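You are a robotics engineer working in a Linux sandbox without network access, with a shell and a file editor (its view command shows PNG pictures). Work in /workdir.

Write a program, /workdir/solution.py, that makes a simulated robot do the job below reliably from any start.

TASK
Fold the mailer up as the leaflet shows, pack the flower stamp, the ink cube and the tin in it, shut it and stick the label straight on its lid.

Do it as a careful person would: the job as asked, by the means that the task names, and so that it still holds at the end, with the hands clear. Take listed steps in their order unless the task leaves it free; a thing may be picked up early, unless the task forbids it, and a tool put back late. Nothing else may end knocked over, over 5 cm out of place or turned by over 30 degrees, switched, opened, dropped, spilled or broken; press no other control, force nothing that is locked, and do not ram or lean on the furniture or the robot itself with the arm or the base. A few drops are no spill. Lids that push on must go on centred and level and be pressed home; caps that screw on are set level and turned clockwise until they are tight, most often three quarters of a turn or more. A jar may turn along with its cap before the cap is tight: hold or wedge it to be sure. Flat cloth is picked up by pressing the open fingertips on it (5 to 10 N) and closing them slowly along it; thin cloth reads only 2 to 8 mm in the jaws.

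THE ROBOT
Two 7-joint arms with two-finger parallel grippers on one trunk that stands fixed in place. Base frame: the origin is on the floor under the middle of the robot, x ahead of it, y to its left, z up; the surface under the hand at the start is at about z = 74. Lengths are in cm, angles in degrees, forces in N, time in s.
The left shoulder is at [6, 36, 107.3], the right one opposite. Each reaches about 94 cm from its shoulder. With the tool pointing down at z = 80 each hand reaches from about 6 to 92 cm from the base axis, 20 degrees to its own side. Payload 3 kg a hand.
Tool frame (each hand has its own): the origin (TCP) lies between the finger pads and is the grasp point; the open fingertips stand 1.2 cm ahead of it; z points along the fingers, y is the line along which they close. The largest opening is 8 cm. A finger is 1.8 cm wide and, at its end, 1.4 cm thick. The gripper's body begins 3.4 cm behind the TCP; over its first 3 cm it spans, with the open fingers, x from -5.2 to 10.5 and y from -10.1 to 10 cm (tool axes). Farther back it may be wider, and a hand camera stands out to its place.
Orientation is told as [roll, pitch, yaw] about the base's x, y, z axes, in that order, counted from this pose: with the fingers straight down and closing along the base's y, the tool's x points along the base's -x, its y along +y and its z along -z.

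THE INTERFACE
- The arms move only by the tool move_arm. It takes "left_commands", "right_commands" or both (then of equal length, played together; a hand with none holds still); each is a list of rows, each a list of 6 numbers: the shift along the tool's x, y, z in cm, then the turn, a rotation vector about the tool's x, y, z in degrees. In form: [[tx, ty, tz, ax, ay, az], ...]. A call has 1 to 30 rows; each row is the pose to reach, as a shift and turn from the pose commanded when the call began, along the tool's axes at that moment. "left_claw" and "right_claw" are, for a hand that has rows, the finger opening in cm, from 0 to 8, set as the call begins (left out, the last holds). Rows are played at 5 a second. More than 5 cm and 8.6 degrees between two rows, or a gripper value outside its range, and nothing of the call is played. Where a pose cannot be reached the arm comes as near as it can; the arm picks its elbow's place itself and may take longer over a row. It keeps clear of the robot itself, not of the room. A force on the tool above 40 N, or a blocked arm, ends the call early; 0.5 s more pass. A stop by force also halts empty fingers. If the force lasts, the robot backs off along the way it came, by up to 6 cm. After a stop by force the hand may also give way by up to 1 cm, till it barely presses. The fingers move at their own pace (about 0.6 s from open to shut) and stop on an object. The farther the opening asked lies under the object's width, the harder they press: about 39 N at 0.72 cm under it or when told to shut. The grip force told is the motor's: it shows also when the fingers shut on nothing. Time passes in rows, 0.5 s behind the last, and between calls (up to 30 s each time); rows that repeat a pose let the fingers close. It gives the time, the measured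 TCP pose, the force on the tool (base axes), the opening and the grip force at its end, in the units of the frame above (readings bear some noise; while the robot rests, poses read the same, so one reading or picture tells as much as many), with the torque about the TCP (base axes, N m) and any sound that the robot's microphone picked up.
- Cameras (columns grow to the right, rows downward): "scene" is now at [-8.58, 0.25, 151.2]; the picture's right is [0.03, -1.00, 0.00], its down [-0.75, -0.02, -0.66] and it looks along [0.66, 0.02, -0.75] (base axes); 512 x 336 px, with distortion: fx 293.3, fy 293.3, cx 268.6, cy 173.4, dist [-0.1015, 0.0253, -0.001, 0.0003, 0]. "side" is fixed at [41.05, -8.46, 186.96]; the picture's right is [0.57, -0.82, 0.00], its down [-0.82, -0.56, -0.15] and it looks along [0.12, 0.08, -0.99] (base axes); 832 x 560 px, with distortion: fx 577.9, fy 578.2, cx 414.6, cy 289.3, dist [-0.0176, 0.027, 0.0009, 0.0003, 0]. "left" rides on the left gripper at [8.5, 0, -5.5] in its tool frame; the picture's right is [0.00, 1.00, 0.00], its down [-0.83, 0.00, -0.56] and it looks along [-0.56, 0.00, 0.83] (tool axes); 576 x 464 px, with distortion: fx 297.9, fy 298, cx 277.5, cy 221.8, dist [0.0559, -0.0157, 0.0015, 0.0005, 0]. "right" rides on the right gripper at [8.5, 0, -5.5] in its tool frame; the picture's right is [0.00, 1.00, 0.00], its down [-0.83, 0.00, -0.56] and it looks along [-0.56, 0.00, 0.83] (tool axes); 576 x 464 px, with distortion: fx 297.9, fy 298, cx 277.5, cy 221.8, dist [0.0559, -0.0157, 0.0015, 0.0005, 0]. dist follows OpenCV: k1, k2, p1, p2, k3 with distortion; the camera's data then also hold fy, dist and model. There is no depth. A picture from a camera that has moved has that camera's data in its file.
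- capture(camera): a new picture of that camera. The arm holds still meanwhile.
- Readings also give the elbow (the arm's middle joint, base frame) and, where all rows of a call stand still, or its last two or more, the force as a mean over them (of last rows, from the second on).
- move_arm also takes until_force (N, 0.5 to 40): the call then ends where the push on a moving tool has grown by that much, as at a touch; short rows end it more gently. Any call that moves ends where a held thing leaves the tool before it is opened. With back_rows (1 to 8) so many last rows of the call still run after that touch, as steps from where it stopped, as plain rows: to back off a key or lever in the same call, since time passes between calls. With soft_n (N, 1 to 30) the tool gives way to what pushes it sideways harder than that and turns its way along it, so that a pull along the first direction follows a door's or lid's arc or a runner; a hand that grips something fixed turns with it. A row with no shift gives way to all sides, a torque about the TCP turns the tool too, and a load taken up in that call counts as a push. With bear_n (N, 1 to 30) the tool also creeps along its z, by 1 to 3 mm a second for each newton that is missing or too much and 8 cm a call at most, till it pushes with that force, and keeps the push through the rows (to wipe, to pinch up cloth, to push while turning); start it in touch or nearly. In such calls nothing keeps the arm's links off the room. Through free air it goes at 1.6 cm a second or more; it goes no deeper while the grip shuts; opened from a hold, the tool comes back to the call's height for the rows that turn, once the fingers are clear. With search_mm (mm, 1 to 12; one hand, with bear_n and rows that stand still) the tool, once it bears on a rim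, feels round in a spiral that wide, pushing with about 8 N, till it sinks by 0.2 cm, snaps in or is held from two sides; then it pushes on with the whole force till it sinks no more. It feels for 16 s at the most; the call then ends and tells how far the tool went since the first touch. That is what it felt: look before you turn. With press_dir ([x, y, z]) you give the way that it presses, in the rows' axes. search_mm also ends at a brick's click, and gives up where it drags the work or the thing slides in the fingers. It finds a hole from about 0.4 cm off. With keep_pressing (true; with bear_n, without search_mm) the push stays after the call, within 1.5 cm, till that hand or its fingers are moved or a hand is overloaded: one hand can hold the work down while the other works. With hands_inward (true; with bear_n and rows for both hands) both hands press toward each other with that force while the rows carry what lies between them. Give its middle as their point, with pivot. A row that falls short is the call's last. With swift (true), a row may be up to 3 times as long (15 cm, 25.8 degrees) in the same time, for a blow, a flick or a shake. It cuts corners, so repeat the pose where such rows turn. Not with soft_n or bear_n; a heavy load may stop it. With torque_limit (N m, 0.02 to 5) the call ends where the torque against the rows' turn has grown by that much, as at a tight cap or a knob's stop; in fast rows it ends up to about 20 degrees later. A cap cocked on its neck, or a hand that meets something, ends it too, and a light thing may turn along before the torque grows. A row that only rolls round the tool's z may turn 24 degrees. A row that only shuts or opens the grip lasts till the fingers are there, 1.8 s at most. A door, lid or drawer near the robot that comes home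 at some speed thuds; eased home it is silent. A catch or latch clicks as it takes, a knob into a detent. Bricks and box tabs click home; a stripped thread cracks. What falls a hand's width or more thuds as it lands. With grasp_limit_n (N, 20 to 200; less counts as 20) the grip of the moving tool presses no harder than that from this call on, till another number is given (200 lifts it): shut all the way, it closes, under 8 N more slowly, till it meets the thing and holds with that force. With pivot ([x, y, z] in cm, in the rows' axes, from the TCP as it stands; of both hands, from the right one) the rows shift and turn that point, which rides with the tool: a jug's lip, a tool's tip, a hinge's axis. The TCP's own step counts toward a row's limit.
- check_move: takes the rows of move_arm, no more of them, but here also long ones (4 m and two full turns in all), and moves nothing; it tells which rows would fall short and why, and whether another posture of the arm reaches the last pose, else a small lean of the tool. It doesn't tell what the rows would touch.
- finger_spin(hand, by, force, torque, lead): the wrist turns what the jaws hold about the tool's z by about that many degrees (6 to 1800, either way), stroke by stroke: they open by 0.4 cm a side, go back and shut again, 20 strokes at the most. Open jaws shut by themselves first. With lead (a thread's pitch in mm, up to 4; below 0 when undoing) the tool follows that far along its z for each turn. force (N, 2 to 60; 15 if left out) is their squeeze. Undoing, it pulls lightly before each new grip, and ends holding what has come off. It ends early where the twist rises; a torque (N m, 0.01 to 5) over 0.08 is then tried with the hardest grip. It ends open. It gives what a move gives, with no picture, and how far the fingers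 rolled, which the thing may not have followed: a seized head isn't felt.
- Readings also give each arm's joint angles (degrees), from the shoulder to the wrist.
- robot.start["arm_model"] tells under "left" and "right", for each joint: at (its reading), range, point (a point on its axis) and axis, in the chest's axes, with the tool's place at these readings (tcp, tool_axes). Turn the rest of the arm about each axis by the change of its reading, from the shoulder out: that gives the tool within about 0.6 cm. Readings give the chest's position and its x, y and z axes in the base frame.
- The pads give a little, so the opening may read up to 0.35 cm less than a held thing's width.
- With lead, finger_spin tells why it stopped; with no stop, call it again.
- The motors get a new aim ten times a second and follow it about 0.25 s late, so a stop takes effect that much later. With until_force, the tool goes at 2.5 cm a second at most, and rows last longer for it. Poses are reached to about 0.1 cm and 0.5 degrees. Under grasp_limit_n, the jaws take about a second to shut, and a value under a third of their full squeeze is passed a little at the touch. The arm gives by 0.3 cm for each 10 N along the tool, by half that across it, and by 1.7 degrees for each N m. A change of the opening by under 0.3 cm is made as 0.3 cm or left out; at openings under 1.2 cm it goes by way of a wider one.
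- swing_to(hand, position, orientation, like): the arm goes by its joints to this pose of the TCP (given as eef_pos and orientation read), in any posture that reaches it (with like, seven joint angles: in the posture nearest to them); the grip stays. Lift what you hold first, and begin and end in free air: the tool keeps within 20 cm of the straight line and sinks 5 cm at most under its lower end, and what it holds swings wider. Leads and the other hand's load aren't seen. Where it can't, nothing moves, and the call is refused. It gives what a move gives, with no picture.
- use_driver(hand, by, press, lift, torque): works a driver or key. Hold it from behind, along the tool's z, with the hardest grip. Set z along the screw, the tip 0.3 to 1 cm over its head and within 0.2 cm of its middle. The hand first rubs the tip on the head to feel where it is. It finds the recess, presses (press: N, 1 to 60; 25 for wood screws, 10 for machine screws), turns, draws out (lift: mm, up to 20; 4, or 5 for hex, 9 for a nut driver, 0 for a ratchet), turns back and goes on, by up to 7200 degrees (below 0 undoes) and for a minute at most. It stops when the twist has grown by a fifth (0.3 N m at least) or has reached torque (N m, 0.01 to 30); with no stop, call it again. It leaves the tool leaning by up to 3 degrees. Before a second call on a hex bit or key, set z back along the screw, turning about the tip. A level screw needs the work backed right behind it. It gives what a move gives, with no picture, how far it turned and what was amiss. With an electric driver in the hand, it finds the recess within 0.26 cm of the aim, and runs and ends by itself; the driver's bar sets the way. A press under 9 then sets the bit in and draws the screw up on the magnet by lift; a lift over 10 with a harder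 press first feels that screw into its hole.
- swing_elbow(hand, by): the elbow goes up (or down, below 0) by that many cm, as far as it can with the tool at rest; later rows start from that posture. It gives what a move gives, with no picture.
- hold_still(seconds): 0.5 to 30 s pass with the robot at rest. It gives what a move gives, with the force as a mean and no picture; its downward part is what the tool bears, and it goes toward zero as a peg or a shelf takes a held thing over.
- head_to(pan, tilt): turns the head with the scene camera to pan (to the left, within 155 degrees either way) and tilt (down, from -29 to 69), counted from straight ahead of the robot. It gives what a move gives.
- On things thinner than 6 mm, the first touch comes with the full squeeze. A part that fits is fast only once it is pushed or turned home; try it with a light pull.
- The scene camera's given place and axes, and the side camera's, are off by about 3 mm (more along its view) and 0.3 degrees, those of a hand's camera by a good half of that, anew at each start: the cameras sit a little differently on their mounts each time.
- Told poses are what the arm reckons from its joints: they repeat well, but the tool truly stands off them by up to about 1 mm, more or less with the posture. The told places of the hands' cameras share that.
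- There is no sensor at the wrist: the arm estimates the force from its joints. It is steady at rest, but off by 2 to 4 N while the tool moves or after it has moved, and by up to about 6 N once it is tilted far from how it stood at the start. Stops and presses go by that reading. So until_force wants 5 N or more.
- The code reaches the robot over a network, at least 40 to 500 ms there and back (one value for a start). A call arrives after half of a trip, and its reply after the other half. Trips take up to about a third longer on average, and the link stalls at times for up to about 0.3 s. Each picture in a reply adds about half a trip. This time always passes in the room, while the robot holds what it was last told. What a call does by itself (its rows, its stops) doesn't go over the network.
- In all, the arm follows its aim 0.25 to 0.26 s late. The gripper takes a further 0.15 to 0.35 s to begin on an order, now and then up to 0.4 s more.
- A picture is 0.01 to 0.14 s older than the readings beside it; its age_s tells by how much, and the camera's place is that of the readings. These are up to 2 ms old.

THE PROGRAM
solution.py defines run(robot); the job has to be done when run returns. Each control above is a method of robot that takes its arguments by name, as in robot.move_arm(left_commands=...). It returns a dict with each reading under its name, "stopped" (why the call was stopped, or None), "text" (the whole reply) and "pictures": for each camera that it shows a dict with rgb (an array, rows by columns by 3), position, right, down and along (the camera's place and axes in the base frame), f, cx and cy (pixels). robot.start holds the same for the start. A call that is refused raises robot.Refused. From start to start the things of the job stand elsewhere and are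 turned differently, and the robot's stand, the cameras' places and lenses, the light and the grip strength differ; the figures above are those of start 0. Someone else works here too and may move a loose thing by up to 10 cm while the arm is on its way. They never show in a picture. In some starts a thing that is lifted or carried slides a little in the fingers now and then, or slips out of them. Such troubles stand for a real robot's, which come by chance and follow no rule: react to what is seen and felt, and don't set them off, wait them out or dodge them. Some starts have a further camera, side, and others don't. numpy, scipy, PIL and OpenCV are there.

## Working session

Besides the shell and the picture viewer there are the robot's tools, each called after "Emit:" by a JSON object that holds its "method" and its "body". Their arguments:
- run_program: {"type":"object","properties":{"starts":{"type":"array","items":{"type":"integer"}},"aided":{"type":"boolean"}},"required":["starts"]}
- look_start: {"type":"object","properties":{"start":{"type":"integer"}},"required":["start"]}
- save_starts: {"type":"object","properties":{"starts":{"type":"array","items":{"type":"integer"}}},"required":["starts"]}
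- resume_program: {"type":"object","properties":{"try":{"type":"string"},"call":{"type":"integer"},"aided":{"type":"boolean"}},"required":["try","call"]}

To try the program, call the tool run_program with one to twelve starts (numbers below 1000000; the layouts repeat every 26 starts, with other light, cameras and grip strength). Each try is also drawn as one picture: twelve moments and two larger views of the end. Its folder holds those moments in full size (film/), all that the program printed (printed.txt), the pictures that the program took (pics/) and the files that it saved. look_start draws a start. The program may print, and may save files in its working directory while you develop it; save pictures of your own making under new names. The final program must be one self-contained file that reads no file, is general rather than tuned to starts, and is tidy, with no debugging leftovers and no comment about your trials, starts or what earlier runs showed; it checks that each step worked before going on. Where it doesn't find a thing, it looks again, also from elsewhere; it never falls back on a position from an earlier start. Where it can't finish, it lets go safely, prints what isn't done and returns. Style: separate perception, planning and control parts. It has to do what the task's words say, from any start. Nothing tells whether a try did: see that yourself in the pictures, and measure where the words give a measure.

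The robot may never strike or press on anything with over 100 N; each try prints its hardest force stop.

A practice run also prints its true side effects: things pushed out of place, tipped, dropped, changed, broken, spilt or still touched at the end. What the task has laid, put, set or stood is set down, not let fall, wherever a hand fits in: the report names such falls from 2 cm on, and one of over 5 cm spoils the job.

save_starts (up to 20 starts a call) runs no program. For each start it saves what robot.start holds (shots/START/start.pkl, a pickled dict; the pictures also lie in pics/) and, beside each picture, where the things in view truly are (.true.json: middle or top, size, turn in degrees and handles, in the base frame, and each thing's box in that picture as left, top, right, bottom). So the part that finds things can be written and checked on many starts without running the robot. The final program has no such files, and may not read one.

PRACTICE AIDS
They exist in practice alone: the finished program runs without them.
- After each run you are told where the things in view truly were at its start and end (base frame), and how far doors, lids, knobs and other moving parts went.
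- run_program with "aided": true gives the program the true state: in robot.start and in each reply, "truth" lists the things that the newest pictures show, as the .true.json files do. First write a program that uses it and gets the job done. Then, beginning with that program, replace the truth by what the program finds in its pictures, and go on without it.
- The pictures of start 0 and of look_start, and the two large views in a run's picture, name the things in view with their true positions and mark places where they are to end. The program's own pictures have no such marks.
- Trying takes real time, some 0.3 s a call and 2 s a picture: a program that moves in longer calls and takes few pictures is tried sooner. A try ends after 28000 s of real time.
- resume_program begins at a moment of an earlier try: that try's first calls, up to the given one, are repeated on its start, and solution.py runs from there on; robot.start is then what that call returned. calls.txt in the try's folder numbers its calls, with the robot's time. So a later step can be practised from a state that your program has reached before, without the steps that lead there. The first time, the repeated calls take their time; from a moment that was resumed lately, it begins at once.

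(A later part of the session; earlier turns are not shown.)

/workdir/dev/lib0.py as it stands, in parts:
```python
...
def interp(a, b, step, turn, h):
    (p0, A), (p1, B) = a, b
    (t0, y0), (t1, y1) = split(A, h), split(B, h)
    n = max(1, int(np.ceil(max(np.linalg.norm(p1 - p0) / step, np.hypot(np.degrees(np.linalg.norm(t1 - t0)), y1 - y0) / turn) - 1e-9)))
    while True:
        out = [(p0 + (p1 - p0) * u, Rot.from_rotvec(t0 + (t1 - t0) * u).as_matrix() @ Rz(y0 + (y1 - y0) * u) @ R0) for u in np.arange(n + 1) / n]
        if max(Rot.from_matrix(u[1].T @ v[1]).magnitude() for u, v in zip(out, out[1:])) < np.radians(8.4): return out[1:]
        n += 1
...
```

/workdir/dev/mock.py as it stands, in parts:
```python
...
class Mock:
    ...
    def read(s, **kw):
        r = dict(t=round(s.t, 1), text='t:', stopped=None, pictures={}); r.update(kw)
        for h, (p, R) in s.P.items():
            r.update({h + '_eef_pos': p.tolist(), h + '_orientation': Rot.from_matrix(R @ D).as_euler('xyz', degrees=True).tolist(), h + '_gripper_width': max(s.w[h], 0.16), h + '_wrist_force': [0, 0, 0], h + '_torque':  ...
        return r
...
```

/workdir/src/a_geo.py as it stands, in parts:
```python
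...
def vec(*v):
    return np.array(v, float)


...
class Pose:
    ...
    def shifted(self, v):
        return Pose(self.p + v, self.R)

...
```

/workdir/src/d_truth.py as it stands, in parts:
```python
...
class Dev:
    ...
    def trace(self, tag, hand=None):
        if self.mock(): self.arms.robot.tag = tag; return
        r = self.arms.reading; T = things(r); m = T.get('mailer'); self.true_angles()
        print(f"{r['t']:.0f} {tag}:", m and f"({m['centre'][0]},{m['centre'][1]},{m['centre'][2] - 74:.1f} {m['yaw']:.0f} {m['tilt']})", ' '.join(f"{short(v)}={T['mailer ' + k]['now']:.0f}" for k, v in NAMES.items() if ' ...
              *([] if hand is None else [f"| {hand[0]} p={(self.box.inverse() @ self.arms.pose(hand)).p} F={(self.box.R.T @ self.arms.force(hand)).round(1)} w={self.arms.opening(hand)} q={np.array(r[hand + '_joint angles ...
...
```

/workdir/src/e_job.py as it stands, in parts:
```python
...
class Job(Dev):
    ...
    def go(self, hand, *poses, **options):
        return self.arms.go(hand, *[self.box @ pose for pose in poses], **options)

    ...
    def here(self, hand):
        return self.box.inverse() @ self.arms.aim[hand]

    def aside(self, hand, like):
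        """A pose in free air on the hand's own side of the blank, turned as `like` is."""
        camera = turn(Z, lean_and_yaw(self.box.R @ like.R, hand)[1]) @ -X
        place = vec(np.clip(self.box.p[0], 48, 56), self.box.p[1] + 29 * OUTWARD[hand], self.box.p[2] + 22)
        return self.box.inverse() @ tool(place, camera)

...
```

```bash
cd /workdir && ls && cat build && cat L && cat src/a_geo.py src/b_blank.py
```

```text
L
build
dev
pics
runs
shots
solution.py
src
start0
tmp
#!/bin/bash
cd /workdir; cat src/a_geo.py src/b_blank.py src/c_ctrl.py src/d_truth.py src/e_job.py src/z_run.py > solution.py
python3 -c "import sys; print('STAGES =', sys.argv[1:])" "$@" >> solution.py
#!/bin/bash
# show log of the latest run
d=$(ls -d /workdir/runs/* | tail -${1:-1} | head -1); echo $d $(date +%T); cat $d/log.txt | cut -c1-${2:-200}
import numpy as np
import cv2
from scipy.spatial.transform import Rotation
import pickle, traceback  #DEV
np.set_printoptions(precision=2, suppress=True, linewidth=200)  #DEV
_log = open('log.txt', 'w'); _print = print  #DEV
def print(*a): _print(*a, file=_log, flush=True)  #DEV


class Trouble(Exception):
    """A step could not be done."""


# ---------------------------------------------------------------------------
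# Geometry
# ---------------------------------------------------------------------------

X, Y, Z = np.eye(3)
TOOL_DOWN = np.diag([-1.0, 1.0, -1.0])
OUTWARD = {'left': 1.0, 'right': -1.0}      # along the base's y
OTHER = {'left': 'right', 'right': 'left'}


def vec(*v):
    return np.array(v, float)


def unit(v):
    return np.asarray(v, float) / np.linalg.norm(v)


def turn(axis, degrees):
    return Rotation.from_rotvec(unit(axis) * np.radians(degrees)).as_matrix()


def heading(v):
    return np.degrees(np.arctan2(v[1], v[0]))


def wrapped(degrees, middle=0.0, period=360.0):
    return (degrees - middle + period / 2) % period - period / 2 + middle


def steps(a, b, most):
    """Evenly spaced values after a, up to b."""
    return np.linspace(a, b, int(np.ceil(abs(b - a) / most)) + 1)[1:]


class Pose:
    def __init__(self, p=(0, 0, 0), R=None):
        self.p = np.array(p, float)
        self.R = np.eye(3) if R is None else R

    def __matmul__(self, other):
        if isinstance(other, Pose):
            return Pose(self.p + self.R @ other.p, self.R @ other.R)
        return np.asarray(other, float) @ self.R.T + self.p

    def inverse(self):
        return Pose(-self.R.T @ self.p, self.R.T)

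    def shifted(self, v):
        return Pose(self.p + v, self.R)

    def backed(self, distance):
        return self.shifted(-distance * self.R[:, 2])

    def turned(self, point, axis, degrees):
        G = turn(axis, degrees)
        return Pose(point + G @ (self.p - point), G @ self.R)

    @property
    def yaw(self):
        return heading(self.R[:, 0])


def flat_pose(x, y, z, yaw):
    return Pose((x, y, z), turn(Z, yaw))


def tool(point, camera, lean=(0, 0), at=(0, 0, 0)):
    """Tool pose with its fingers down and its camera toward `camera`, leant by `lean` (degrees
    toward x and y) and placed so that the tool's point `at` lies on `point`."""
    R = turn(Z, heading(camera) - 180) @ TOOL_DOWN
    R = Rotation.from_rotvec(np.radians([-lean[1], lean[0], 0])).as_matrix() @ R
    return Pose(np.asarray(point, float) - R @ np.asarray(at, float), R)


def lean_and_yaw(R, hand):
    """Splits a tool's turn into a lean (rotation vector) and a yaw within that wrist's range."""
    axis = np.cross(-Z, R[:, 2])
    size = np.linalg.norm(axis)
    lean = axis / max(size, 1e-9) * np.arctan2(size, -R[2, 2])
    upright = Rotation.from_rotvec(-lean).as_matrix() @ R @ TOOL_DOWN
    return lean, wrapped(heading(upright[:, 0]), -90 * OUTWARD[hand])


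def between(a, b, share, hand):
    (lean_a, yaw_a), (lean_b, yaw_b) = lean_and_yaw(a.R, hand), lean_and_yaw(b.R, hand)
    lean = Rotation.from_rotvec(lean_a + (lean_b - lean_a) * share).as_matrix()
    return Pose(a.p + (b.p - a.p) * share, lean @ turn(Z, yaw_a + (yaw_b - yaw_a) * share) @ TOOL_DOWN)


def rows_needed(a, b, hand, step, swing):
    (lean_a, yaw_a), (lean_b, yaw_b) = lean_and_yaw(a.R, hand), lean_and_yaw(b.R, hand)
    angle = 1.05 * np.hypot(np.degrees(np.linalg.norm(lean_b - lean_a)), yaw_b - yaw_a)
    return max(1, int(np.ceil(max(np.linalg.norm(b.p - a.p) / step, angle / swing) - 1e-6)))


# ---------------------------------------------------------------------------
# The blank. Its frame: origin under the middle of the base, x to the right, y toward the lid.
# ---------------------------------------------------------------------------

CARD = 0.15                 # thickness
DEPTH = 5.85                # from the middle to the front and back creases
WIDTH = 8.58                # from the middle to the side creases
HEIGHT = 6.2
FRONT = 6.12                # the front wall's height
EAR_X, WING_X, LID_LENGTH = 8.35, 7.74, 11.46
FRONT_CREASE, BACK_CREASE = vec(0, -DEPTH, CARD / 2), vec(0, DEPTH, CARD / 2)


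def make_panels():
    """name -> (parent, point on the crease, axis of folding, outline on the flat blank)"""
    def mirrored(outline):
        return [(-x, y) for x, y in outline[::-1]]

    def whole(half):
        return half + mirrored(half)

    panels = {
        'base': (None, None, None, whole([(WIDTH, -DEPTH), (WIDTH, DEPTH)])),
        'front': ('base', (0, -DEPTH), (-1, 0),
                  whole([(0.5, -11.1), (0.95, -11.55), (1.05, -11.97), (EAR_X, -11.97), (EAR_X, -DEPTH)])),
        'back': ('base', (0, DEPTH), (1, 0), whole([(EAR_X, DEPTH), (EAR_X, 12.05)])),
        'lid': ('back', (0, 12.05), (1, 0), whole([(WING_X, 12.05), (WING_X, 23.51)])),
        'tuck': ('lid', (0, 23.51), (1, 0),
                 whole([(7.38, 23.51), (7.38, 26.9), (7.1, 28.05), (6.3, 28.95), (5.1, 29.27)]))}
    ear = [(EAR_X, 5.97), (13.5, 5.97), (13.8, 6.3), (13.8, 10.2), (11.2, 11.7), (EAR_X, 11.9)]
    side = {
        'outer': ('base', WIDTH, [(WIDTH, -5.9), (14.8, -5.9), (14.8, 5.9), (WIDTH, 5.9)]),
        'top': ('outer', 14.8, [(14.8, -5.62), (15.27, -5.62), (15.27, 5.62), (14.8, 5.62)]),
        'inner': ('top', 15.27, [(15.27, -5.62), (21.35, -5.28), (21.35, 5.28), (15.27, 5.62)]),
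        'front ear': ('front', EAR_X, [(x, -y) for x, y in ear[::-1]]),
        'back ear': ('back', EAR_X, ear),
        'wing': ('lid', WING_X, [(WING_X, 12.2), (9.0, 12.55), (10.5, 13.45), (12.0, 15.0), (13.2, 17.15),
                                 (13.2, 21.1), (WING_X, 23.05)])}
    for hand, sign in (('right', 1), ('left', -1)):
        for name, (parent, x, outline) in side.items():
            panels[f'{hand} {name}'] = (f'{hand} {parent}' if parent in side else parent, (sign * x, 0), (0, -sign),
                                        outline if sign > 0 else mirrored(outline))
    return panels


PANELS = make_panels()


def panel_poses(angles):
    poses = {'base': Pose()}
    for name, (parent, point, axis, _) in PANELS.items():
        if parent:
            poses[name] = poses[parent] @ Pose().turned(vec(*point, CARD / 2), vec(*axis, 0), angles.get(name, 0.0))
    return poses


def panel_outlines(angles):
    return {name: pose @ [(x, y, CARD / 2) for x, y in PANELS[name][3]] for name, pose in panel_poses(angles).items()}


def on_panel(angles, name, x, y, inside=0.0):
    """Where a point of the flat blank, `inside` over a panel's middle plane, is with these folds."""
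    return panel_poses(angles)[name] @ vec(x, y, CARD / 2 + inside)
```

```bash
cd /workdir && cat src/c_ctrl.py src/d_truth.py src/z_run.py
```

```text
# ---------------------------------------------------------------------------
# Control
# ---------------------------------------------------------------------------

TIP = 1.2                   # from the TCP to the fingertips
FINGER = 0.9                # half a finger's width
THICK = 1.4                 # a finger's thickness at its end


def standing(pose, opening, height):
    """The pose, raised or lowered till the lowest corner of its fingertips is at that height."""
    corners = [(x, y, TIP) for x in (-FINGER, FINGER) for y in (-opening / 2 - THICK, opening / 2 + THICK)]
    return pose.shifted((height - (pose @ corners)[:, 2].min()) * Z)


class Arms:
    """Both arms, moved through poses given in the base frame."""

    def __init__(self, robot):
        self.robot = robot
        self.reading = robot.start
        self.calls = 0  #DEV
        self.aim = {hand: self.pose(hand) for hand in OUTWARD}

    def pose(self, hand):
        R = Rotation.from_euler('xyz', self.reading[f'{hand}_orientation'], degrees=True).as_matrix()
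        return Pose(self.reading[f'{hand}_eef_pos'], R @ TOOL_DOWN)

    def opening(self, hand):
        return self.reading[f'{hand}_gripper_width']

    def force(self, hand):
        return np.array(self.reading[f'{hand}_wrist_force'])

    def move(self, ways, claws=None, step=4.5, swing=8.0, **options):
        """Plays hand -> list of poses, the n-th poses of both hands reached together.
        Returns whether it ended at a touch that was asked for."""
        count = max(len(way) for way in ways.values())
        rows, now = [], dict(self.aim)
        for k in range(count):
            goal = {hand: way[min(k, len(way) - 1)] for hand, way in ways.items()}
            n = max(rows_needed(now[hand], goal[hand], hand, step, swing) for hand in goal)
            rows += [{hand: between(now[hand], goal[hand], (i + 1) / n, hand) for hand in goal} for i in range(n)]
            now.update(goal)
        for first in range(0, len(rows), 30):
            if self._play(rows[first:first + 30], claws or {}, options):
                return True
        return False

    def _play(self, rows, claws, options):
        call = dict(options)
        for hand in rows[0]:
            shifts = [self.aim[hand].inverse() @ row[hand] for row in rows]
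            call[f'{hand}_commands'] = [[*map(float, s.p), *map(float, Rotation.from_matrix(s.R).as_rotvec(degrees=True))]
                                        for s in shifts]
            if hand in claws:
                call[f'{hand}_claw'] = float(claws[hand])
        self.reading = self.robot.move_arm(**call)
        self.calls += 1  #DEV
        text, stopped = self.reading['text'], self.reading['stopped']
        extra = [l for l in text.split('\n') if not l.startswith(('t:', 'left_', 'right_', 'chest', 'head pan', 'left joints allow', 'right joints allow', 'stops so far', 'hardest press')) and 'as was asked' not in l]  #DEV
        if extra: print('   >>', self.reading['t'], [e[:170] for e in extra])  #DEV
        short = 'out of reach' in text
        for hand in rows[0]:
            self.aim[hand] = self.pose(hand) if stopped or short or 'bear_n' in options else rows[-1][hand]
        if short or (stopped and 'until_force' not in options):
            raise Trouble('a move was cut short')
        return bool(stopped)

    def go(self, hand, *poses, claw=None, **options):
        return self.move({hand: list(poses)}, None if claw is None else {hand: claw}, **options)

    def shift(self, hand, v, **options):
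        return self.go(hand, self.aim[hand].shifted(v), **options)

    def grip(self, hand, opening, **options):
        self.go(hand, self.aim[hand], claw=opening, **options)

    def wait(self, seconds):
        self.reading = self.robot.hold_still(seconds=seconds)
        self.calls += 1  #DEV

    def touch_down(self, hand):
        """From a centimetre over a surface, lowers the hand ever more slowly till it touches."""
        drops = [0.3, 0.5, 0.65, *np.arange(0.75, 1.4, 0.04)]
        if not self.go(hand, *[self.aim[hand].shifted(-drop * Z) for drop in drops], until_force=5):
            raise Trouble(f'the {hand} hand felt nothing under it')
        return self.pose(hand)

    def press_down(self, hand, force):
        """Lowers the fingertips onto what lies a centimetre under them and leaves them pressing."""
        self.touch_down(hand)
        down = [float(v) for v in self.aim[hand].R.T @ -Z]
        self.go(hand, *[self.aim[hand]] * 3, bear_n=force, keep_pressing=True, press_dir=down)


NAMES = {'front wall': 'front', 'back wall': 'back', 'lid': 'lid', 'tuck flap': 'tuck'}
for _h in ('left', 'right'):
    for _a, _b in (('outer wall', 'outer'), ('wall top', 'top'), ('inner wall', 'inner'), ('front ear', 'front ear'), ('back ear', 'back ear'), ('lid wing', 'wing')): NAMES[f'{_h} {_a}'] = f'{_h} {_b}'
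def things(r):
    t = r.get('truth') or []
    if isinstance(t, dict): t = t['things']
    return {x['name']: x for x in t}
def short(n): return {'front': 'F', 'back': 'B'}.get(n) or (n if ' ' not in n else n[0].upper() + ''.join(w[0] for w in n.split()[1:]))
class Dev:
    seen = {}
    def mock(self): return type(self.arms.robot).__name__ == 'Mock'
    def true_box(self):
        m = self.arms.robot.T['mailer'] if self.mock() else things(self.arms.reading)['mailer']
        return flat_pose(*m['centre'][:2], 74, m['yaw'])
    def true_angles(self):
        for n, t in things(self.arms.reading).items():
            if n[7:] in NAMES: self.seen[NAMES[n[7:]]] = t['now']
        return self.seen
    def trace(self, tag, hand=None):
        if self.mock(): self.arms.robot.tag = tag; return
        r = self.arms.reading; T = things(r); m = T.get('mailer'); self.true_angles()
        print(f"{r['t']:.0f} {tag}:", m and f"({m['centre'][0]},{m['centre'][1]},{m['centre'][2] - 74:.1f} {m['yaw']:.0f} {m['tilt']})", ' '.join(f"{short(v)}={T['mailer ' + k]['now']:.0f}" for k, v in NAMES.items() if 'mailer ' + k in T and abs(T['mailer ' + k]['now']) > 1.5),
              *([] if hand is None else [f"| {hand[0]} p={(self.box.inverse() @ self.arms.pose(hand)).p} F={(self.box.R.T @ self.arms.force(hand)).round(1)} w={self.arms.opening(hand)} q={np.array(r[hand + '_joint angles']).astype(int)}"]))
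    def snap(self, cam, name):
        if self.mock(): return
        r = self.arms.robot.capture(camera=cam); self.arms.calls += 1
        pickle.dump(dict(pic=r['pictures'][cam], truth=r.get('truth'), box=(self.box.p, self.box.R), angles=dict(self.seen), read={k: v for k, v in self.arms.reading.items() if k not in ('pictures', 'truth', 'arm_model')}), open(name + '.pkl', 'wb'))


def run(robot):
    job = Job(robot)
    try:
        job.box = job.true_box()
        for stage in STAGES:
            job.mock() or print('==', stage, 'call', job.arms.calls)
            job.look()
            eval('job.' + stage + ('' if stage.endswith(')') else '()'))
    except Exception:
        print([l.strip()[20:] if 'line' in l else l for l in traceback.format_exc().split('\n') if 'line' in l or 'Error' in l or 'Trouble' in l], [job.arms.reading[k + '_joint angles'] for k in ('left', 'right')])
    job.mock() or print('== end call', job.arms.calls)
```

```bash
cd /workdir && cat src/e_job.py; cat dev/pc.py; cat tmp/t1.py
```

```text
# ---------------------------------------------------------------------------
# Planning: the steps of the job, in the blank's frame
# ---------------------------------------------------------------------------

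SIDE = {'left': -1.0, 'right': 1.0}         # along the blank's x, as it lies for the work
EAR_OPENING = 7.0
CREASE_TIME = 6.0                           # a fold sets while it is held


def jaws_across(hand, point, skew=0.0, lean=(0, 0), reach=0.0):
    """Jaws along the blank's x, camera toward the front. `skew` swings the hand's outer end to the front;
    the place on the fingertips' line that lies `reach` outward of their middle comes to `point`."""
    s = SIDE[hand]
    return tool(point, turn(Z, -s * skew) @ -Y, (s * lean[0], lean[1]), at=(0, -s * reach, TIP))


def ear_push(hand, wall, angle):
    """The outer finger's pad on an ear that is folded by `angle`. At the back the hand leans past the lid's wing."""
    name, back = f'{hand} {wall} ear', wall == 'back'
    panel = panel_poses({wall: 84, name: angle})[name]
    point = panel @ vec(SIDE[hand] * (EAR_X + 4.1), (1 if back else -1) * (DEPTH + 2.2), 0)
    if back:
        skew, lean = np.interp(angle, [10, 40, 100, 147], [-90, -72, -45, -33]), (33, np.interp(angle, [40, 120], [-3, -11]))
    else:
        skew, lean = np.interp(angle, [40, 145], [35, 15]), (0, 0)
    pose = jaws_across(hand, (*point[:2], 2.3), skew, lean, EAR_OPENING / 2)
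    inward = unit(panel.R[:, 2] * (1, 1, 0))
    return pose.shifted(-FINGER * abs(inward @ pose.R[:, 0]) * inward)


class Job(Dev):
    def __init__(self, robot):
        self.arms = Arms(robot)
        self.box = None
        self.angles = {'front': 60}

    def go(self, hand, *poses, **options):
        return self.arms.go(hand, *[self.box @ pose for pose in poses], **options)

    def both(self, ways, claws=None, **options):
        return self.arms.move({hand: [self.box @ pose for pose in way] for hand, way in ways.items()}, claws, **options)

    def here(self, hand):
        return self.box.inverse() @ self.arms.aim[hand]

    def aside(self, hand, like):
        """A pose in free air on the hand's own side of the blank, turned as `like` is."""
        camera = turn(Z, lean_and_yaw(self.box.R @ like.R, hand)[1]) @ -X
        place = vec(np.clip(self.box.p[0], 48, 56), self.box.p[1] + 29 * OUTWARD[hand], self.box.p[2] + 22)
        return self.box.inverse() @ tool(place, camera)

    def look(self):
        if self.mock(): return
        self.box = self.true_box()

    def lift_front(self):
        """Lifts the front wall off the table by its edge while the other hand holds the base down."""
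        arms = self.arms
        worker = 'right' if self.box.R[1, 1] > -0.05 else 'left'
        holder = OTHER[worker]
        outward, ahead, _ = self.box.R.T @ (OUTWARD[worker] * Y)
        x = 5.0 * np.sign(outward) if abs(outward) > 0.5 else -3.0 * np.sign(self.box.R[0, 0])
        hold = standing(tool((x - 4.5 * outward, 3.4, 0), Y, (-14 * outward, 30), at=(FINGER, 0, TIP)), 0, CARD + 1)

        def on_edge(angle, radius, up_finger=0.0):
            a = np.radians(angle)
            lean = np.interp(angle, [24, 80], [0, 17]) * vec(outward, min(1.3 * ahead, 0))
            pose = tool((x, crease - radius * np.cos(a), floor + radius * np.sin(a) - up_finger), -Y, lean,
                        at=(-FINGER, 0, TIP))
            return pose.shifted(-THICK * abs(np.sin(np.radians(lean[0]))) * Z)

        floor, crease = 1.0, -DEPTH
        start = on_edge(0, FRONT + 0.6)
        self.trace('to front')  #DEV
        self.both({worker: [self.aside(worker, start)], holder: [self.aside(holder, hold)]}, {worker: 0, holder: 0})
        self.both({worker: [start.shifted(vec(0, -2, 13)), start],
                   holder: [hold.shifted(12 * Z), hold]})
        floor = (self.box.inverse() @ arms.touch_down(worker)).p[2] - TIP + 0.03
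        self.trace('floor', worker)  #DEV
        self.go(worker, on_edge(0, FRONT + 0.6))
        arms.press_down(holder, 27)
        if not self.go(worker, on_edge(0, FRONT - 0.8), step=0.1, until_force=6):
            raise Trouble("the front wall's edge was not felt")
        self.trace('edge', worker)  #DEV
        crease = self.here(worker).p[1] + FINGER + FRONT

        def lifted(angle):
            return on_edge(angle, FRONT - np.interp(angle, [0, 20, 40, 70, 100], [0.25, 0.25, 0.1, 0.0, 1.0]))

        self.go(worker, lifted(0), lifted(0), lifted(0), *[lifted(a) for a in steps(0, 40, 4)])
        self.trace('40', worker)  #DEV
        self.go(worker, *[lifted(a) for a in steps(40, 72, 4)])
        self.trace('72', worker)  #DEV
        self.go(worker, *[lifted(a) for a in steps(72, 104, 8)])
        arms.wait(3)
        self.trace('front over', worker)  #DEV
        self.go(worker, lifted(104).shifted(-7 * Y), start.shifted(vec(0, -1, 14)), self.aside(worker, start), step=3)
        self.go(holder, hold.shifted(12 * Z), self.aside(holder, hold))
        self.trace('front up')  #DEV

    def front_grip(self, hand, x=5.0, lean=0.0):
        """The pose that pinches the front wall and holds it upright."""
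        s = SIDE[hand]
        return tool((s * x, -DEPTH, HEIGHT - 1.2), s * X, (s * lean, 0))

    def take_front(self, hand, grip):
        """Closes the jaws round the front wall where it leans, which draws the blank under the hand."""
        ahead = -3.8 / np.tan(np.radians(self.angles['front'])) * Y
        over = grip.shifted(ahead)
        self.go(hand, over.backed(9), over.backed(4), claw=6)
        self.go(hand, over.backed(-0.6), step=2)
        self.go(hand, over.backed(-0.6), over.backed(-0.6), over.backed(-0.4), over, over, claw=0)
        self.box = self.box @ Pose(ahead)

    def place_blank(self):
        goal = flat_pose(np.clip(self.box.p[0], 44, 50), np.clip(self.box.p[1], -10, 8), 74, -90)
        grip = self.front_grip('right', 5.0, 18)
        self.trace('to pinch')  #DEV
        self.go('right', self.aside('right', grip))
        self.take_front('right', grip)
        self.trace('pinched', 'right')  #DEV
        a, b = self.box, goal
        swing = wrapped(b.yaw - a.yaw)
        frames = [flat_pose(*(a.p + (b.p - a.p) * u), a.yaw + swing * u) for u in steps(0, 1, 0.1)]
        self.arms.go('right', *[frame @ grip.shifted(0.3 * Z) for frame in frames], goal @ grip, step=2.5, swing=6)
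        self.box = goal
        self.trace('placed')  #DEV
        self.crease_back(grip)

    def crease_back(self, grip):
        """Carries the base up and over the back wall, which the other hand holds down."""
        arms = self.arms
        press = standing(tool((-9.0, 11.5, 0), Y, (-3, 33), at=(FINGER, 0, TIP)), 0, CARD + 1)
        self.go('left', self.aside('left', press), press.shifted(14 * Z), press, claw=0)
        arms.press_down('left', 12)
        self.trace('pressed')  #DEV

        def carried(base, wall):
            return grip.turned(FRONT_CREASE, X, 90 - wall).turned(BACK_CREASE, X, -base)

        way = [carried(a, 90 - 0.7 * a) for a in steps(0, 114, 7)]
        self.go('right', *way[:7], step=2.5)
        self.trace('half', 'right')  #DEV
        self.go('right', *way[7:], step=2.5)
        arms.wait(CREASE_TIME)
        self.trace('over', 'right')  #DEV
        self.snap('scene', 'over')  #DEV
        self.go('right', *way[-2:-6:-1], step=2.5)
        self.go('left', press.shifted(vec(-2, 2, 3)), press.shifted(vec(-18, 3, 14)), self.aside('left', press))
        self.trace('unpressed')  #DEV
        self.go('right', *way[-6::-1], grip, step=2.5)
        self.trace('down')  #DEV
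        self.go('right', *[grip.shifted(-d * Y) for d in (0, 0.3, 0.7, 1.0, 1.0)], claw=7)
        grip = grip.shifted(-Y)
        self.trace('open')  #DEV
        self.go('right', grip.backed(5), grip.backed(5).shifted(vec(3, 0, 5)))
        self.trace('free')  #DEV

    def hold_flap(self, hand):
        """Holds the blank by the flat side flap on the hand's side."""
        s = SIDE[hand]
        hold = standing(tool((s * 18.8, 0, 0), s * X, (s * 15, 0), at=(FINGER, 0, TIP)), 8, CARD + 1)
        self.go(hand, hold.shifted(12 * Z), hold, claw=8)
        self.arms.press_down(hand, 22)
        return hold

    def deep_front(self):
        def push(angle):
            a = np.radians(angle)
            radius, under = np.interp(angle, [70, 100], [FRONT, 5.0]), np.interp(angle, [70, 100], [1.1, 0])
            return tool((4.0, -DEPTH - radius * np.cos(a), radius * np.sin(a) - under + CARD), X, (10, 0), at=(0, side * 5.4, TIP))

        side = np.sign(tool((0, 0, 0), X).R[1, 1])
        start = push(25).shifted(-0.7 * Y)
        self.trace('to deep front')  #DEV
        self.go('right', start.shifted(9 * Z), start, claw=8)
        self.go('right', *[push(a) for a in steps(25, 146, 9)], step=1.5)
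        self.arms.wait(CREASE_TIME)
        self.trace('deep front', 'right')  #DEV
        self.go('right', *[push(a) for a in steps(146, 100, 12)], push(100).shifted(-3 * Y), push(100).shifted(vec(0, -3, 9)), step=2.5)
        self.trace('front done')  #DEV

    def deep_back(self):
        def push(angle):
            point = on_panel({'back': angle}, 'back', 3.0, DEPTH + 5.3, -CARD / 2)
            return tool(point, Y, (0, np.interp(angle, [86, 148], [48, 5])), at=(-FINGER, 0, TIP))

        def behind_tuck(angle):
            a = np.radians(angle)
            return tool((3.0, DEPTH + 23.4 * np.cos(a), 23.4 * np.sin(a) - 2.6), Y, (0, np.interp(angle, [55, 85], [0, 48])),
                        at=(-FINGER, 0, TIP))

        start = behind_tuck(34).shifted(Y)
        self.trace('to deep back')  #DEV
        self.go('right', self.aside('right', start).shifted(4 * Z), start.shifted(vec(8, -2, 15)), start.shifted(12 * Z), start, claw=0)
        self.go('right', *[behind_tuck(a) for a in steps(34, 85, 6)], step=3)
        self.trace('behind', 'right')  #DEV
        self.go('right', push(84), step=2)
        self.trace('B88', 'right')  #DEV
        self.go('right', *[push(a) for a in steps(88, 120, 8)], step=1.2)
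        self.trace('B120', 'right')  #DEV
        self.go('right', *[push(a) for a in steps(120, 148, 7)], step=1.2)
        self.arms.wait(CREASE_TIME)
        self.trace('deep back', 'right')  #DEV
        self.snap('scene', 'deep')  #DEV
        self.go('right', *[push(a) for a in steps(148, 88, 10)], push(88).shifted(1.5 * Y), step=1.5)
        self.trace('back done')  #DEV
        self.go('right', push(88).shifted(vec(3, 1.5, 5)), push(88).shifted(vec(21, 1.5, 9)), self.aside('right', start))
        self.trace('away')  #DEV
        self.snap('scene', 'walls')  #DEV

    def crease_ear(self, hand, wall):
        self.trace(f'at {wall} ear', hand)  #DEV
        self.go(hand, *[ear_push(hand, wall, a) for a in steps(-16, 149, 11)], step=1.5)
        self.arms.wait(CREASE_TIME)
        self.trace(f'deep {wall} ear', hand)  #DEV
        self.go(hand, *[ear_push(hand, wall, a) for a in steps(149, 66, 14)], step=1.5)
        self.trace(f'{wall} ear back', hand)  #DEV

    def fold_ears(self, hand):
        s = SIDE[hand]
        start = ear_push(hand, 'back', -16)
        self.go(hand, self.aside(hand, start), start.shifted(vec(s * 5, -3, 11)), start.shifted(vec(s * 4, 0, 5)), start, claw=EAR_OPENING)
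        self.crease_ear(hand, 'back')
        start = ear_push(hand, 'front', -16)
        self.go(hand, self.here(hand).shifted(vec(s * 2, -1, 5)), self.here(hand).shifted(vec(s * 2, -6, 8)),
                start.shifted(vec(0, -1, 8)), start)
        self.crease_ear(hand, 'front')
        self.go(hand, self.here(hand).shifted(vec(0, -1, 7)))
        self.trace('ears done')  #DEV
        self.snap('scene', hand + '_ears')  #DEV
"""clearance of planned poses against the panels"""
import sys; sys.path.insert(0,'/workdir/dev')
import os; os.chdir('/workdir/tmp')
exec(open('/workdir/solution.py').read().replace("open('log.txt', 'w')", "sys.stdout"))
from chk import hand_world, poly_dist
def pc(tag, pose, w, angles, lim=0.8):
    out=[]
    for k,P in hand_world(pose.p,pose.R,w).items():
        if P[:,2].min()<lim: out.append(f'{k}|table {P[:,2].min():.1f}')
        for n,poly in panel_outlines(angles).items():
            d=poly_dist(P,poly)
            if d<(lim if k!='finger' else 0.3): out.append(f'{k}|{n} {d:.1f}')
    print(tag, pose.p.round(1), '; '.join(out))
exec(open('/workdir/dev/pc.py').read())
h='right'
for a in (-16,0,25,50,70,90,120,147): pc(f'back {a}', ear_push(h,'back',a),7,{'front':85,'back':83,h+' back ear':max(a,0)},0.6)
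for a in (-16,0,45,90,120,145): pc(f'{h} front {a}', ear_push(h,'front',a),7,{'front':85,'back':83,h+' back ear':85,h+' front ear':max(a,0)},0.6)
```

```bash
cd /workdir && python3 - <<'E'
s=open('src/e_job.py').read()
s=s.replace("EAR_OPENING = 7.0","EAR_OPENING = 6.0")
s=s.replace("""EAR_X + 4.1)""","""EAR_X + 4.5)""")
s=s.replace("""        skew, lean = np.interp(angle, [10, 40, 100, 147], [-90, -72, -45, -33]), (33, np.interp(angle, [40, 120], [-3, -11]))
""","""        skew, *lean = (np.interp(angle, [10, 40, 70, 100, 125, 148], values) for values in (
            [-93, -80, -62, -50, -39, -23], [34, 34, 34, 34, 32, 18], [-7, -5, -2, -3, -7, -14]))
""")
s=s.replace("(*point[:2], 2.3)","(*point[:2], 2.4)")
open('src/e_job.py','w').write(s)
E
./build x; sed -i 's/,7,{/,6,{/' tmp/t1.py; python3 tmp/t1.py; cat dev/runmock.py | head -120
```

```text
back -16 [13.3  4.4  3. ] 
back 0 [13.5  3.1  3. ] finger|right back ear -0.1
back 25 [13.   1.4  3.2] finger|right back ear -0.1
back 50 [11.5 -0.   3.7] finger|right back ear -0.0
back 70 [ 9.9 -0.6  4.1] finger|right back ear -0.0
back 90 [ 8.2 -0.9  4.3] finger|right back ear 0.0
back 120 [ 5.5 -0.4  4.4] finger|right back ear 0.0; cam|right front ear 0.5
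back 147 [2.8 1.3 4.1] finger|right back ear 0.1; cam|right front ear 0.4
right front -16 [10.  -6.5  3.6] 
right front 0 [10.4 -5.2  3.6] finger|right front ear -0.1
right front 45 [ 9.2 -1.4  3.6] finger|right front ear -0.1
right front 90 [ 6.1 -0.3  3.6] finger|right front ear -0.0
right front 120 [ 3.9 -0.8  3.6] finger|right front ear -0.0
right front 145 [ 2.3 -2.   3.6] finger|right front ear -0.0
import sys, os; sys.path.insert(0, '/workdir/dev'); os.chdir('/workdir/tmp')
from mock import Mock
from multiprocessing import Pool
def one(n):
    g = {}; exec(open('/workdir/solution.py').read().replace("open('log.txt', 'w')", "__import__('sys').stdout"), g)
    m = Mock(n); g['run'](m); return f"{n} ({m.T['mailer']['yaw']:.0f}) t={m.t:.0f} " + m.summary(float(os.environ.get('LIM', 2)))
if __name__ == '__main__':
    for r in Pool(2).imap(one, [int(a) for a in sys.argv[1:]] or range(26)): print(r)
```

View /workdir/tmp/leaf.png

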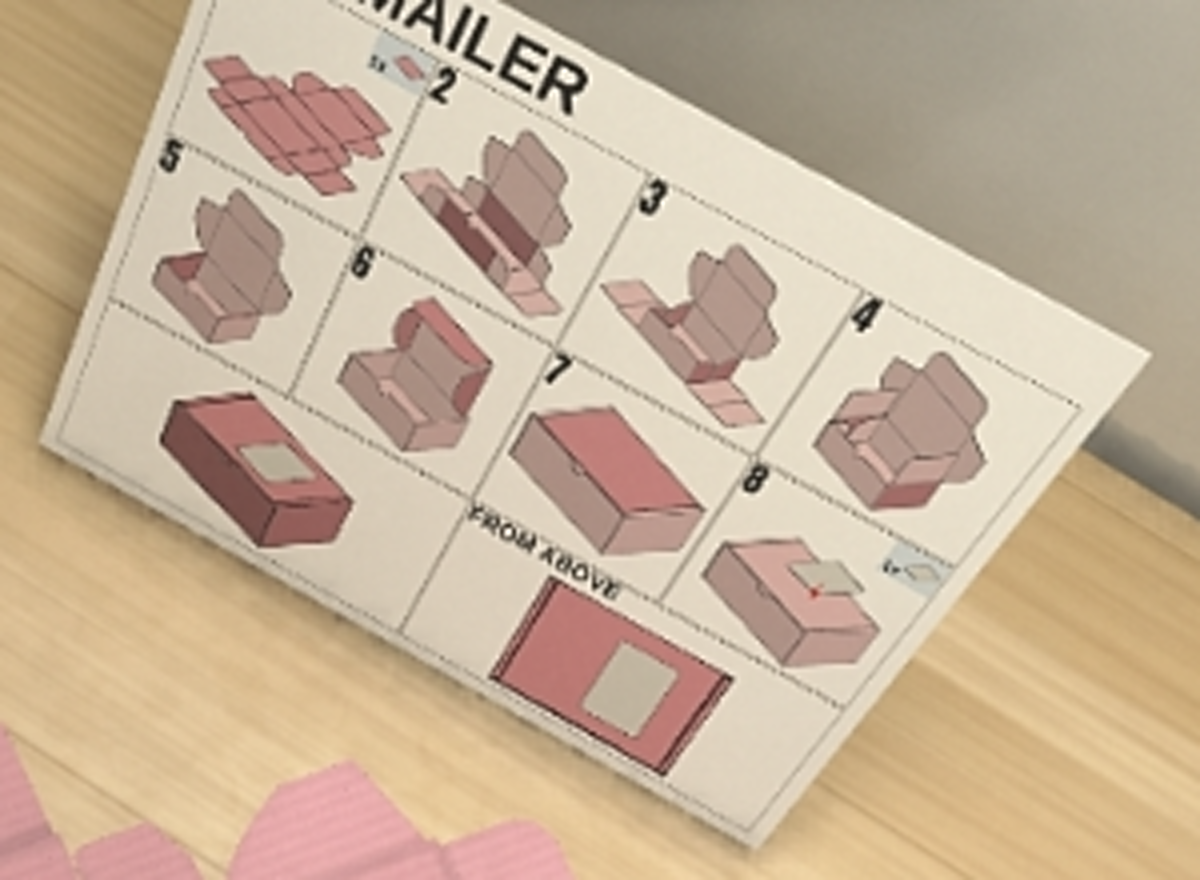

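```bash
cd /workdir && cat >> src/e_job.py <<'E'

    def exit_back(self):  #DEV
        p = self.here('right')  #DEV
        self.go('right', p.shifted(vec(3, 0, 5)), p.shifted(vec(21, 0, 9)), self.aside('right', p))  #DEV
        self.trace('away')  #DEV
E
./build exit_back "fold_ears('right')"; tail -5 runs/026_start25/calls.txt | cut -c1-150
```

```text
41 113.5 s move_arm
42 115.0 s move_arm
43 121.6 s hold_still
44 121.8 s capture
45 124.3 s move_arm
```

Emit:
{"method": "resume_program", "body": {"try": "runs/026_start25", "call": 45, "aided": true}}

```text
start 25: the program ran to its end; ended at 133 s after 2 calls; force stops 1, the hardest at 40 N; side effects: kit label feed is still touched; kit box left inner is still touched; picture: runs/027_start25/film.png
truly, at the start (base frame, cm): mailer middle [50.1, -3.6, 74.1], turned -84.0 degrees; flower stamp middle [59.6, 36.7, 75.8], turned -58.0 degrees; mailer inside top [50.5, -3.5, 74.2], turned -84.0 degrees; ink cube middle [52.3, 32.8, 75.8], turned -68.0 degrees; tin middle [44.9, 29.0, 75.7], turned -62.0 degrees; label middle [55.3, -38.5, 81.5], turned -76.0 degrees; mailer right back ear middle [60.1, -13.5, 74.1], turned to 0.0 degrees (shut 90.0, open 0.0); mailer right lid wing middle [69.0, -11.6, 74.1], turned to 0.0 degrees (shut 90.0, open 0.0); label feeder middle [59.5, -37.5, 77.7], turned -76.0 degrees; mailer right inner wall middle [52.1, -21.8, 74.1], turned to 0.0 degrees (shut 90.0, open 0.0); mailer right wall top middle [51.8, -18.5, 74.1], turned to 0.0 degrees (shut 90.0, open 0.0); mailer right outer wall middle [51.4, -15.2, 74.1], turned to -0.0 degrees (shut 90.0, open 0.0); mailer back wall middle [59.0, -2.6, 74.1], turned to -0.0 degrees (shut 90.0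, open 0.0); mailer lid middle [67.8, -1.6, 74.1], turned to -0.0 degrees (shut 90.0, open 0.0); project board middle [52.3, 32.8, 74.4], turned -62.0 degrees; mailer left inner wall middle [48.1, 14.6, 74.1], turned to 0.0 degrees (shut 90.0, open 0.0)
truly, at the end (base frame, cm): mailer middle [51.6, -3.7, 74.1], turned -88.0 degrees; flower stamp middle [59.6, 36.7, 75.8], turned -58.0 degrees; mailer inside top [52.0, -3.7, 74.2], turned -88.0 degrees; ink cube middle [52.3, 32.8, 75.8], turned -68.0 degrees; tin middle [44.9, 29.0, 75.7], turned -62.0 degrees; label middle [55.3, -38.5, 81.5], turned -76.0 degrees; mailer left inner wall middle [51.1, 14.6, 74.1], turned to 0.3 degrees (shut 90.0, open 0.0); mailer left wall top middle [51.2, 11.3, 74.1], turned to -0.3 degrees (shut 90.0, open 0.0); mailer left outer wall middle [51.3, 7.9, 74.1], turned to 0.0 degrees (shut 90.0, open 0.0); mailer right lid wing middle [59.2, -13.6, 86.1], turned to 0.1 degrees (shut 90.0, open 0.0); mailer right back ear middle [58.2, -14.5, 77.0], turned to -0.9 degrees (shut 90.0, open 0.0); mailer right inner wall middle [52.1, -22.1, 74.1], turned to -0.0 degrees (shut 90.0, open 0.0); mailer right wall top middle [52.0, -18.8, 74.1], turned to 0.0 degrees (shut 90.0, open 0.0); mailer left front ear middle [45.2, 7.0, 77.0], turned to -1.0 degrees (shut 90.0, open 0.0); mailer left back ear middle [57.6, 7.4, 77.0], turned to -0.9 degrees (shut 90.0, open 0.0); mailer right outer wall middle [51.9, -15.4, 74.1], turned to 0.0 degrees (shut 90.0, open 0.0)
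truly, parts that move: mailer right back ear turns from 90 (shut) to 0 (open) degrees: 0 at the start, -11.1 to 0 on the way, -0.9 at the end; mailer right lid wing turns from 90 (shut) to 0 (open) degrees: 0 at the start, 0 to 0.1 on the way, 0.1 at the end; mailer right inner wall turns from 90 (shut) to 0 (open) degrees: 0 at the start, 0 to 0 on the way, -0 at the end; mailer right wall top turns from 90 (shut) to 0 (open) degrees: 0 at the start, 0 to 0 on the way, 0 at the end; mailer right outer wall turns from 90 (shut) to 0 (open) degrees: -0 at the start, -0 to 0.1 on the way, 0 at the end; mailer back wall turns from 90 (shut) to 0 (open) degrees: -0 at the start, -0 to 145.9 on the way, 83.4 at the end; mailer lid turns from 90 (shut) to 0 (open) degrees: -0 at the start, -0.6 to 2.5 on the way, 0.5 at the end; mailer left inner wall turns from 90 (shut) to 0 (open) degrees: 0 at the start, 0 to 0.7 on the way, 0.3 at the end
```

```bash
cd /workdir && ./L 1 300
```

```text
/workdir/runs/027_start25 03:47:53
== exit_back call 0
129 away: (51.6,-3.7,0.1 -89 0) F=86 B=83
== fold_ears('right') call 1
   >> 133.3 ['stopped in row 21 (right hand): the force on the tool passed its limit at 40 N (the readings are from after the stop); the commanded pose is now the measured one']
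['line 546, in run', 'e 1, in <module>', 'line 523, in fold_ears', 'line 338, in go', 'line 245, in go', 'line 220, in move', 'line 241, in _play', "    raise Trouble('a move was cut short')", '<run_path>.Trouble: a move was cut short'] [[24.1, 29.4, 3.4, 133.7, 50.9, 15.1, -111.4], [-17.2, 24.0, 30
== end call 2
```

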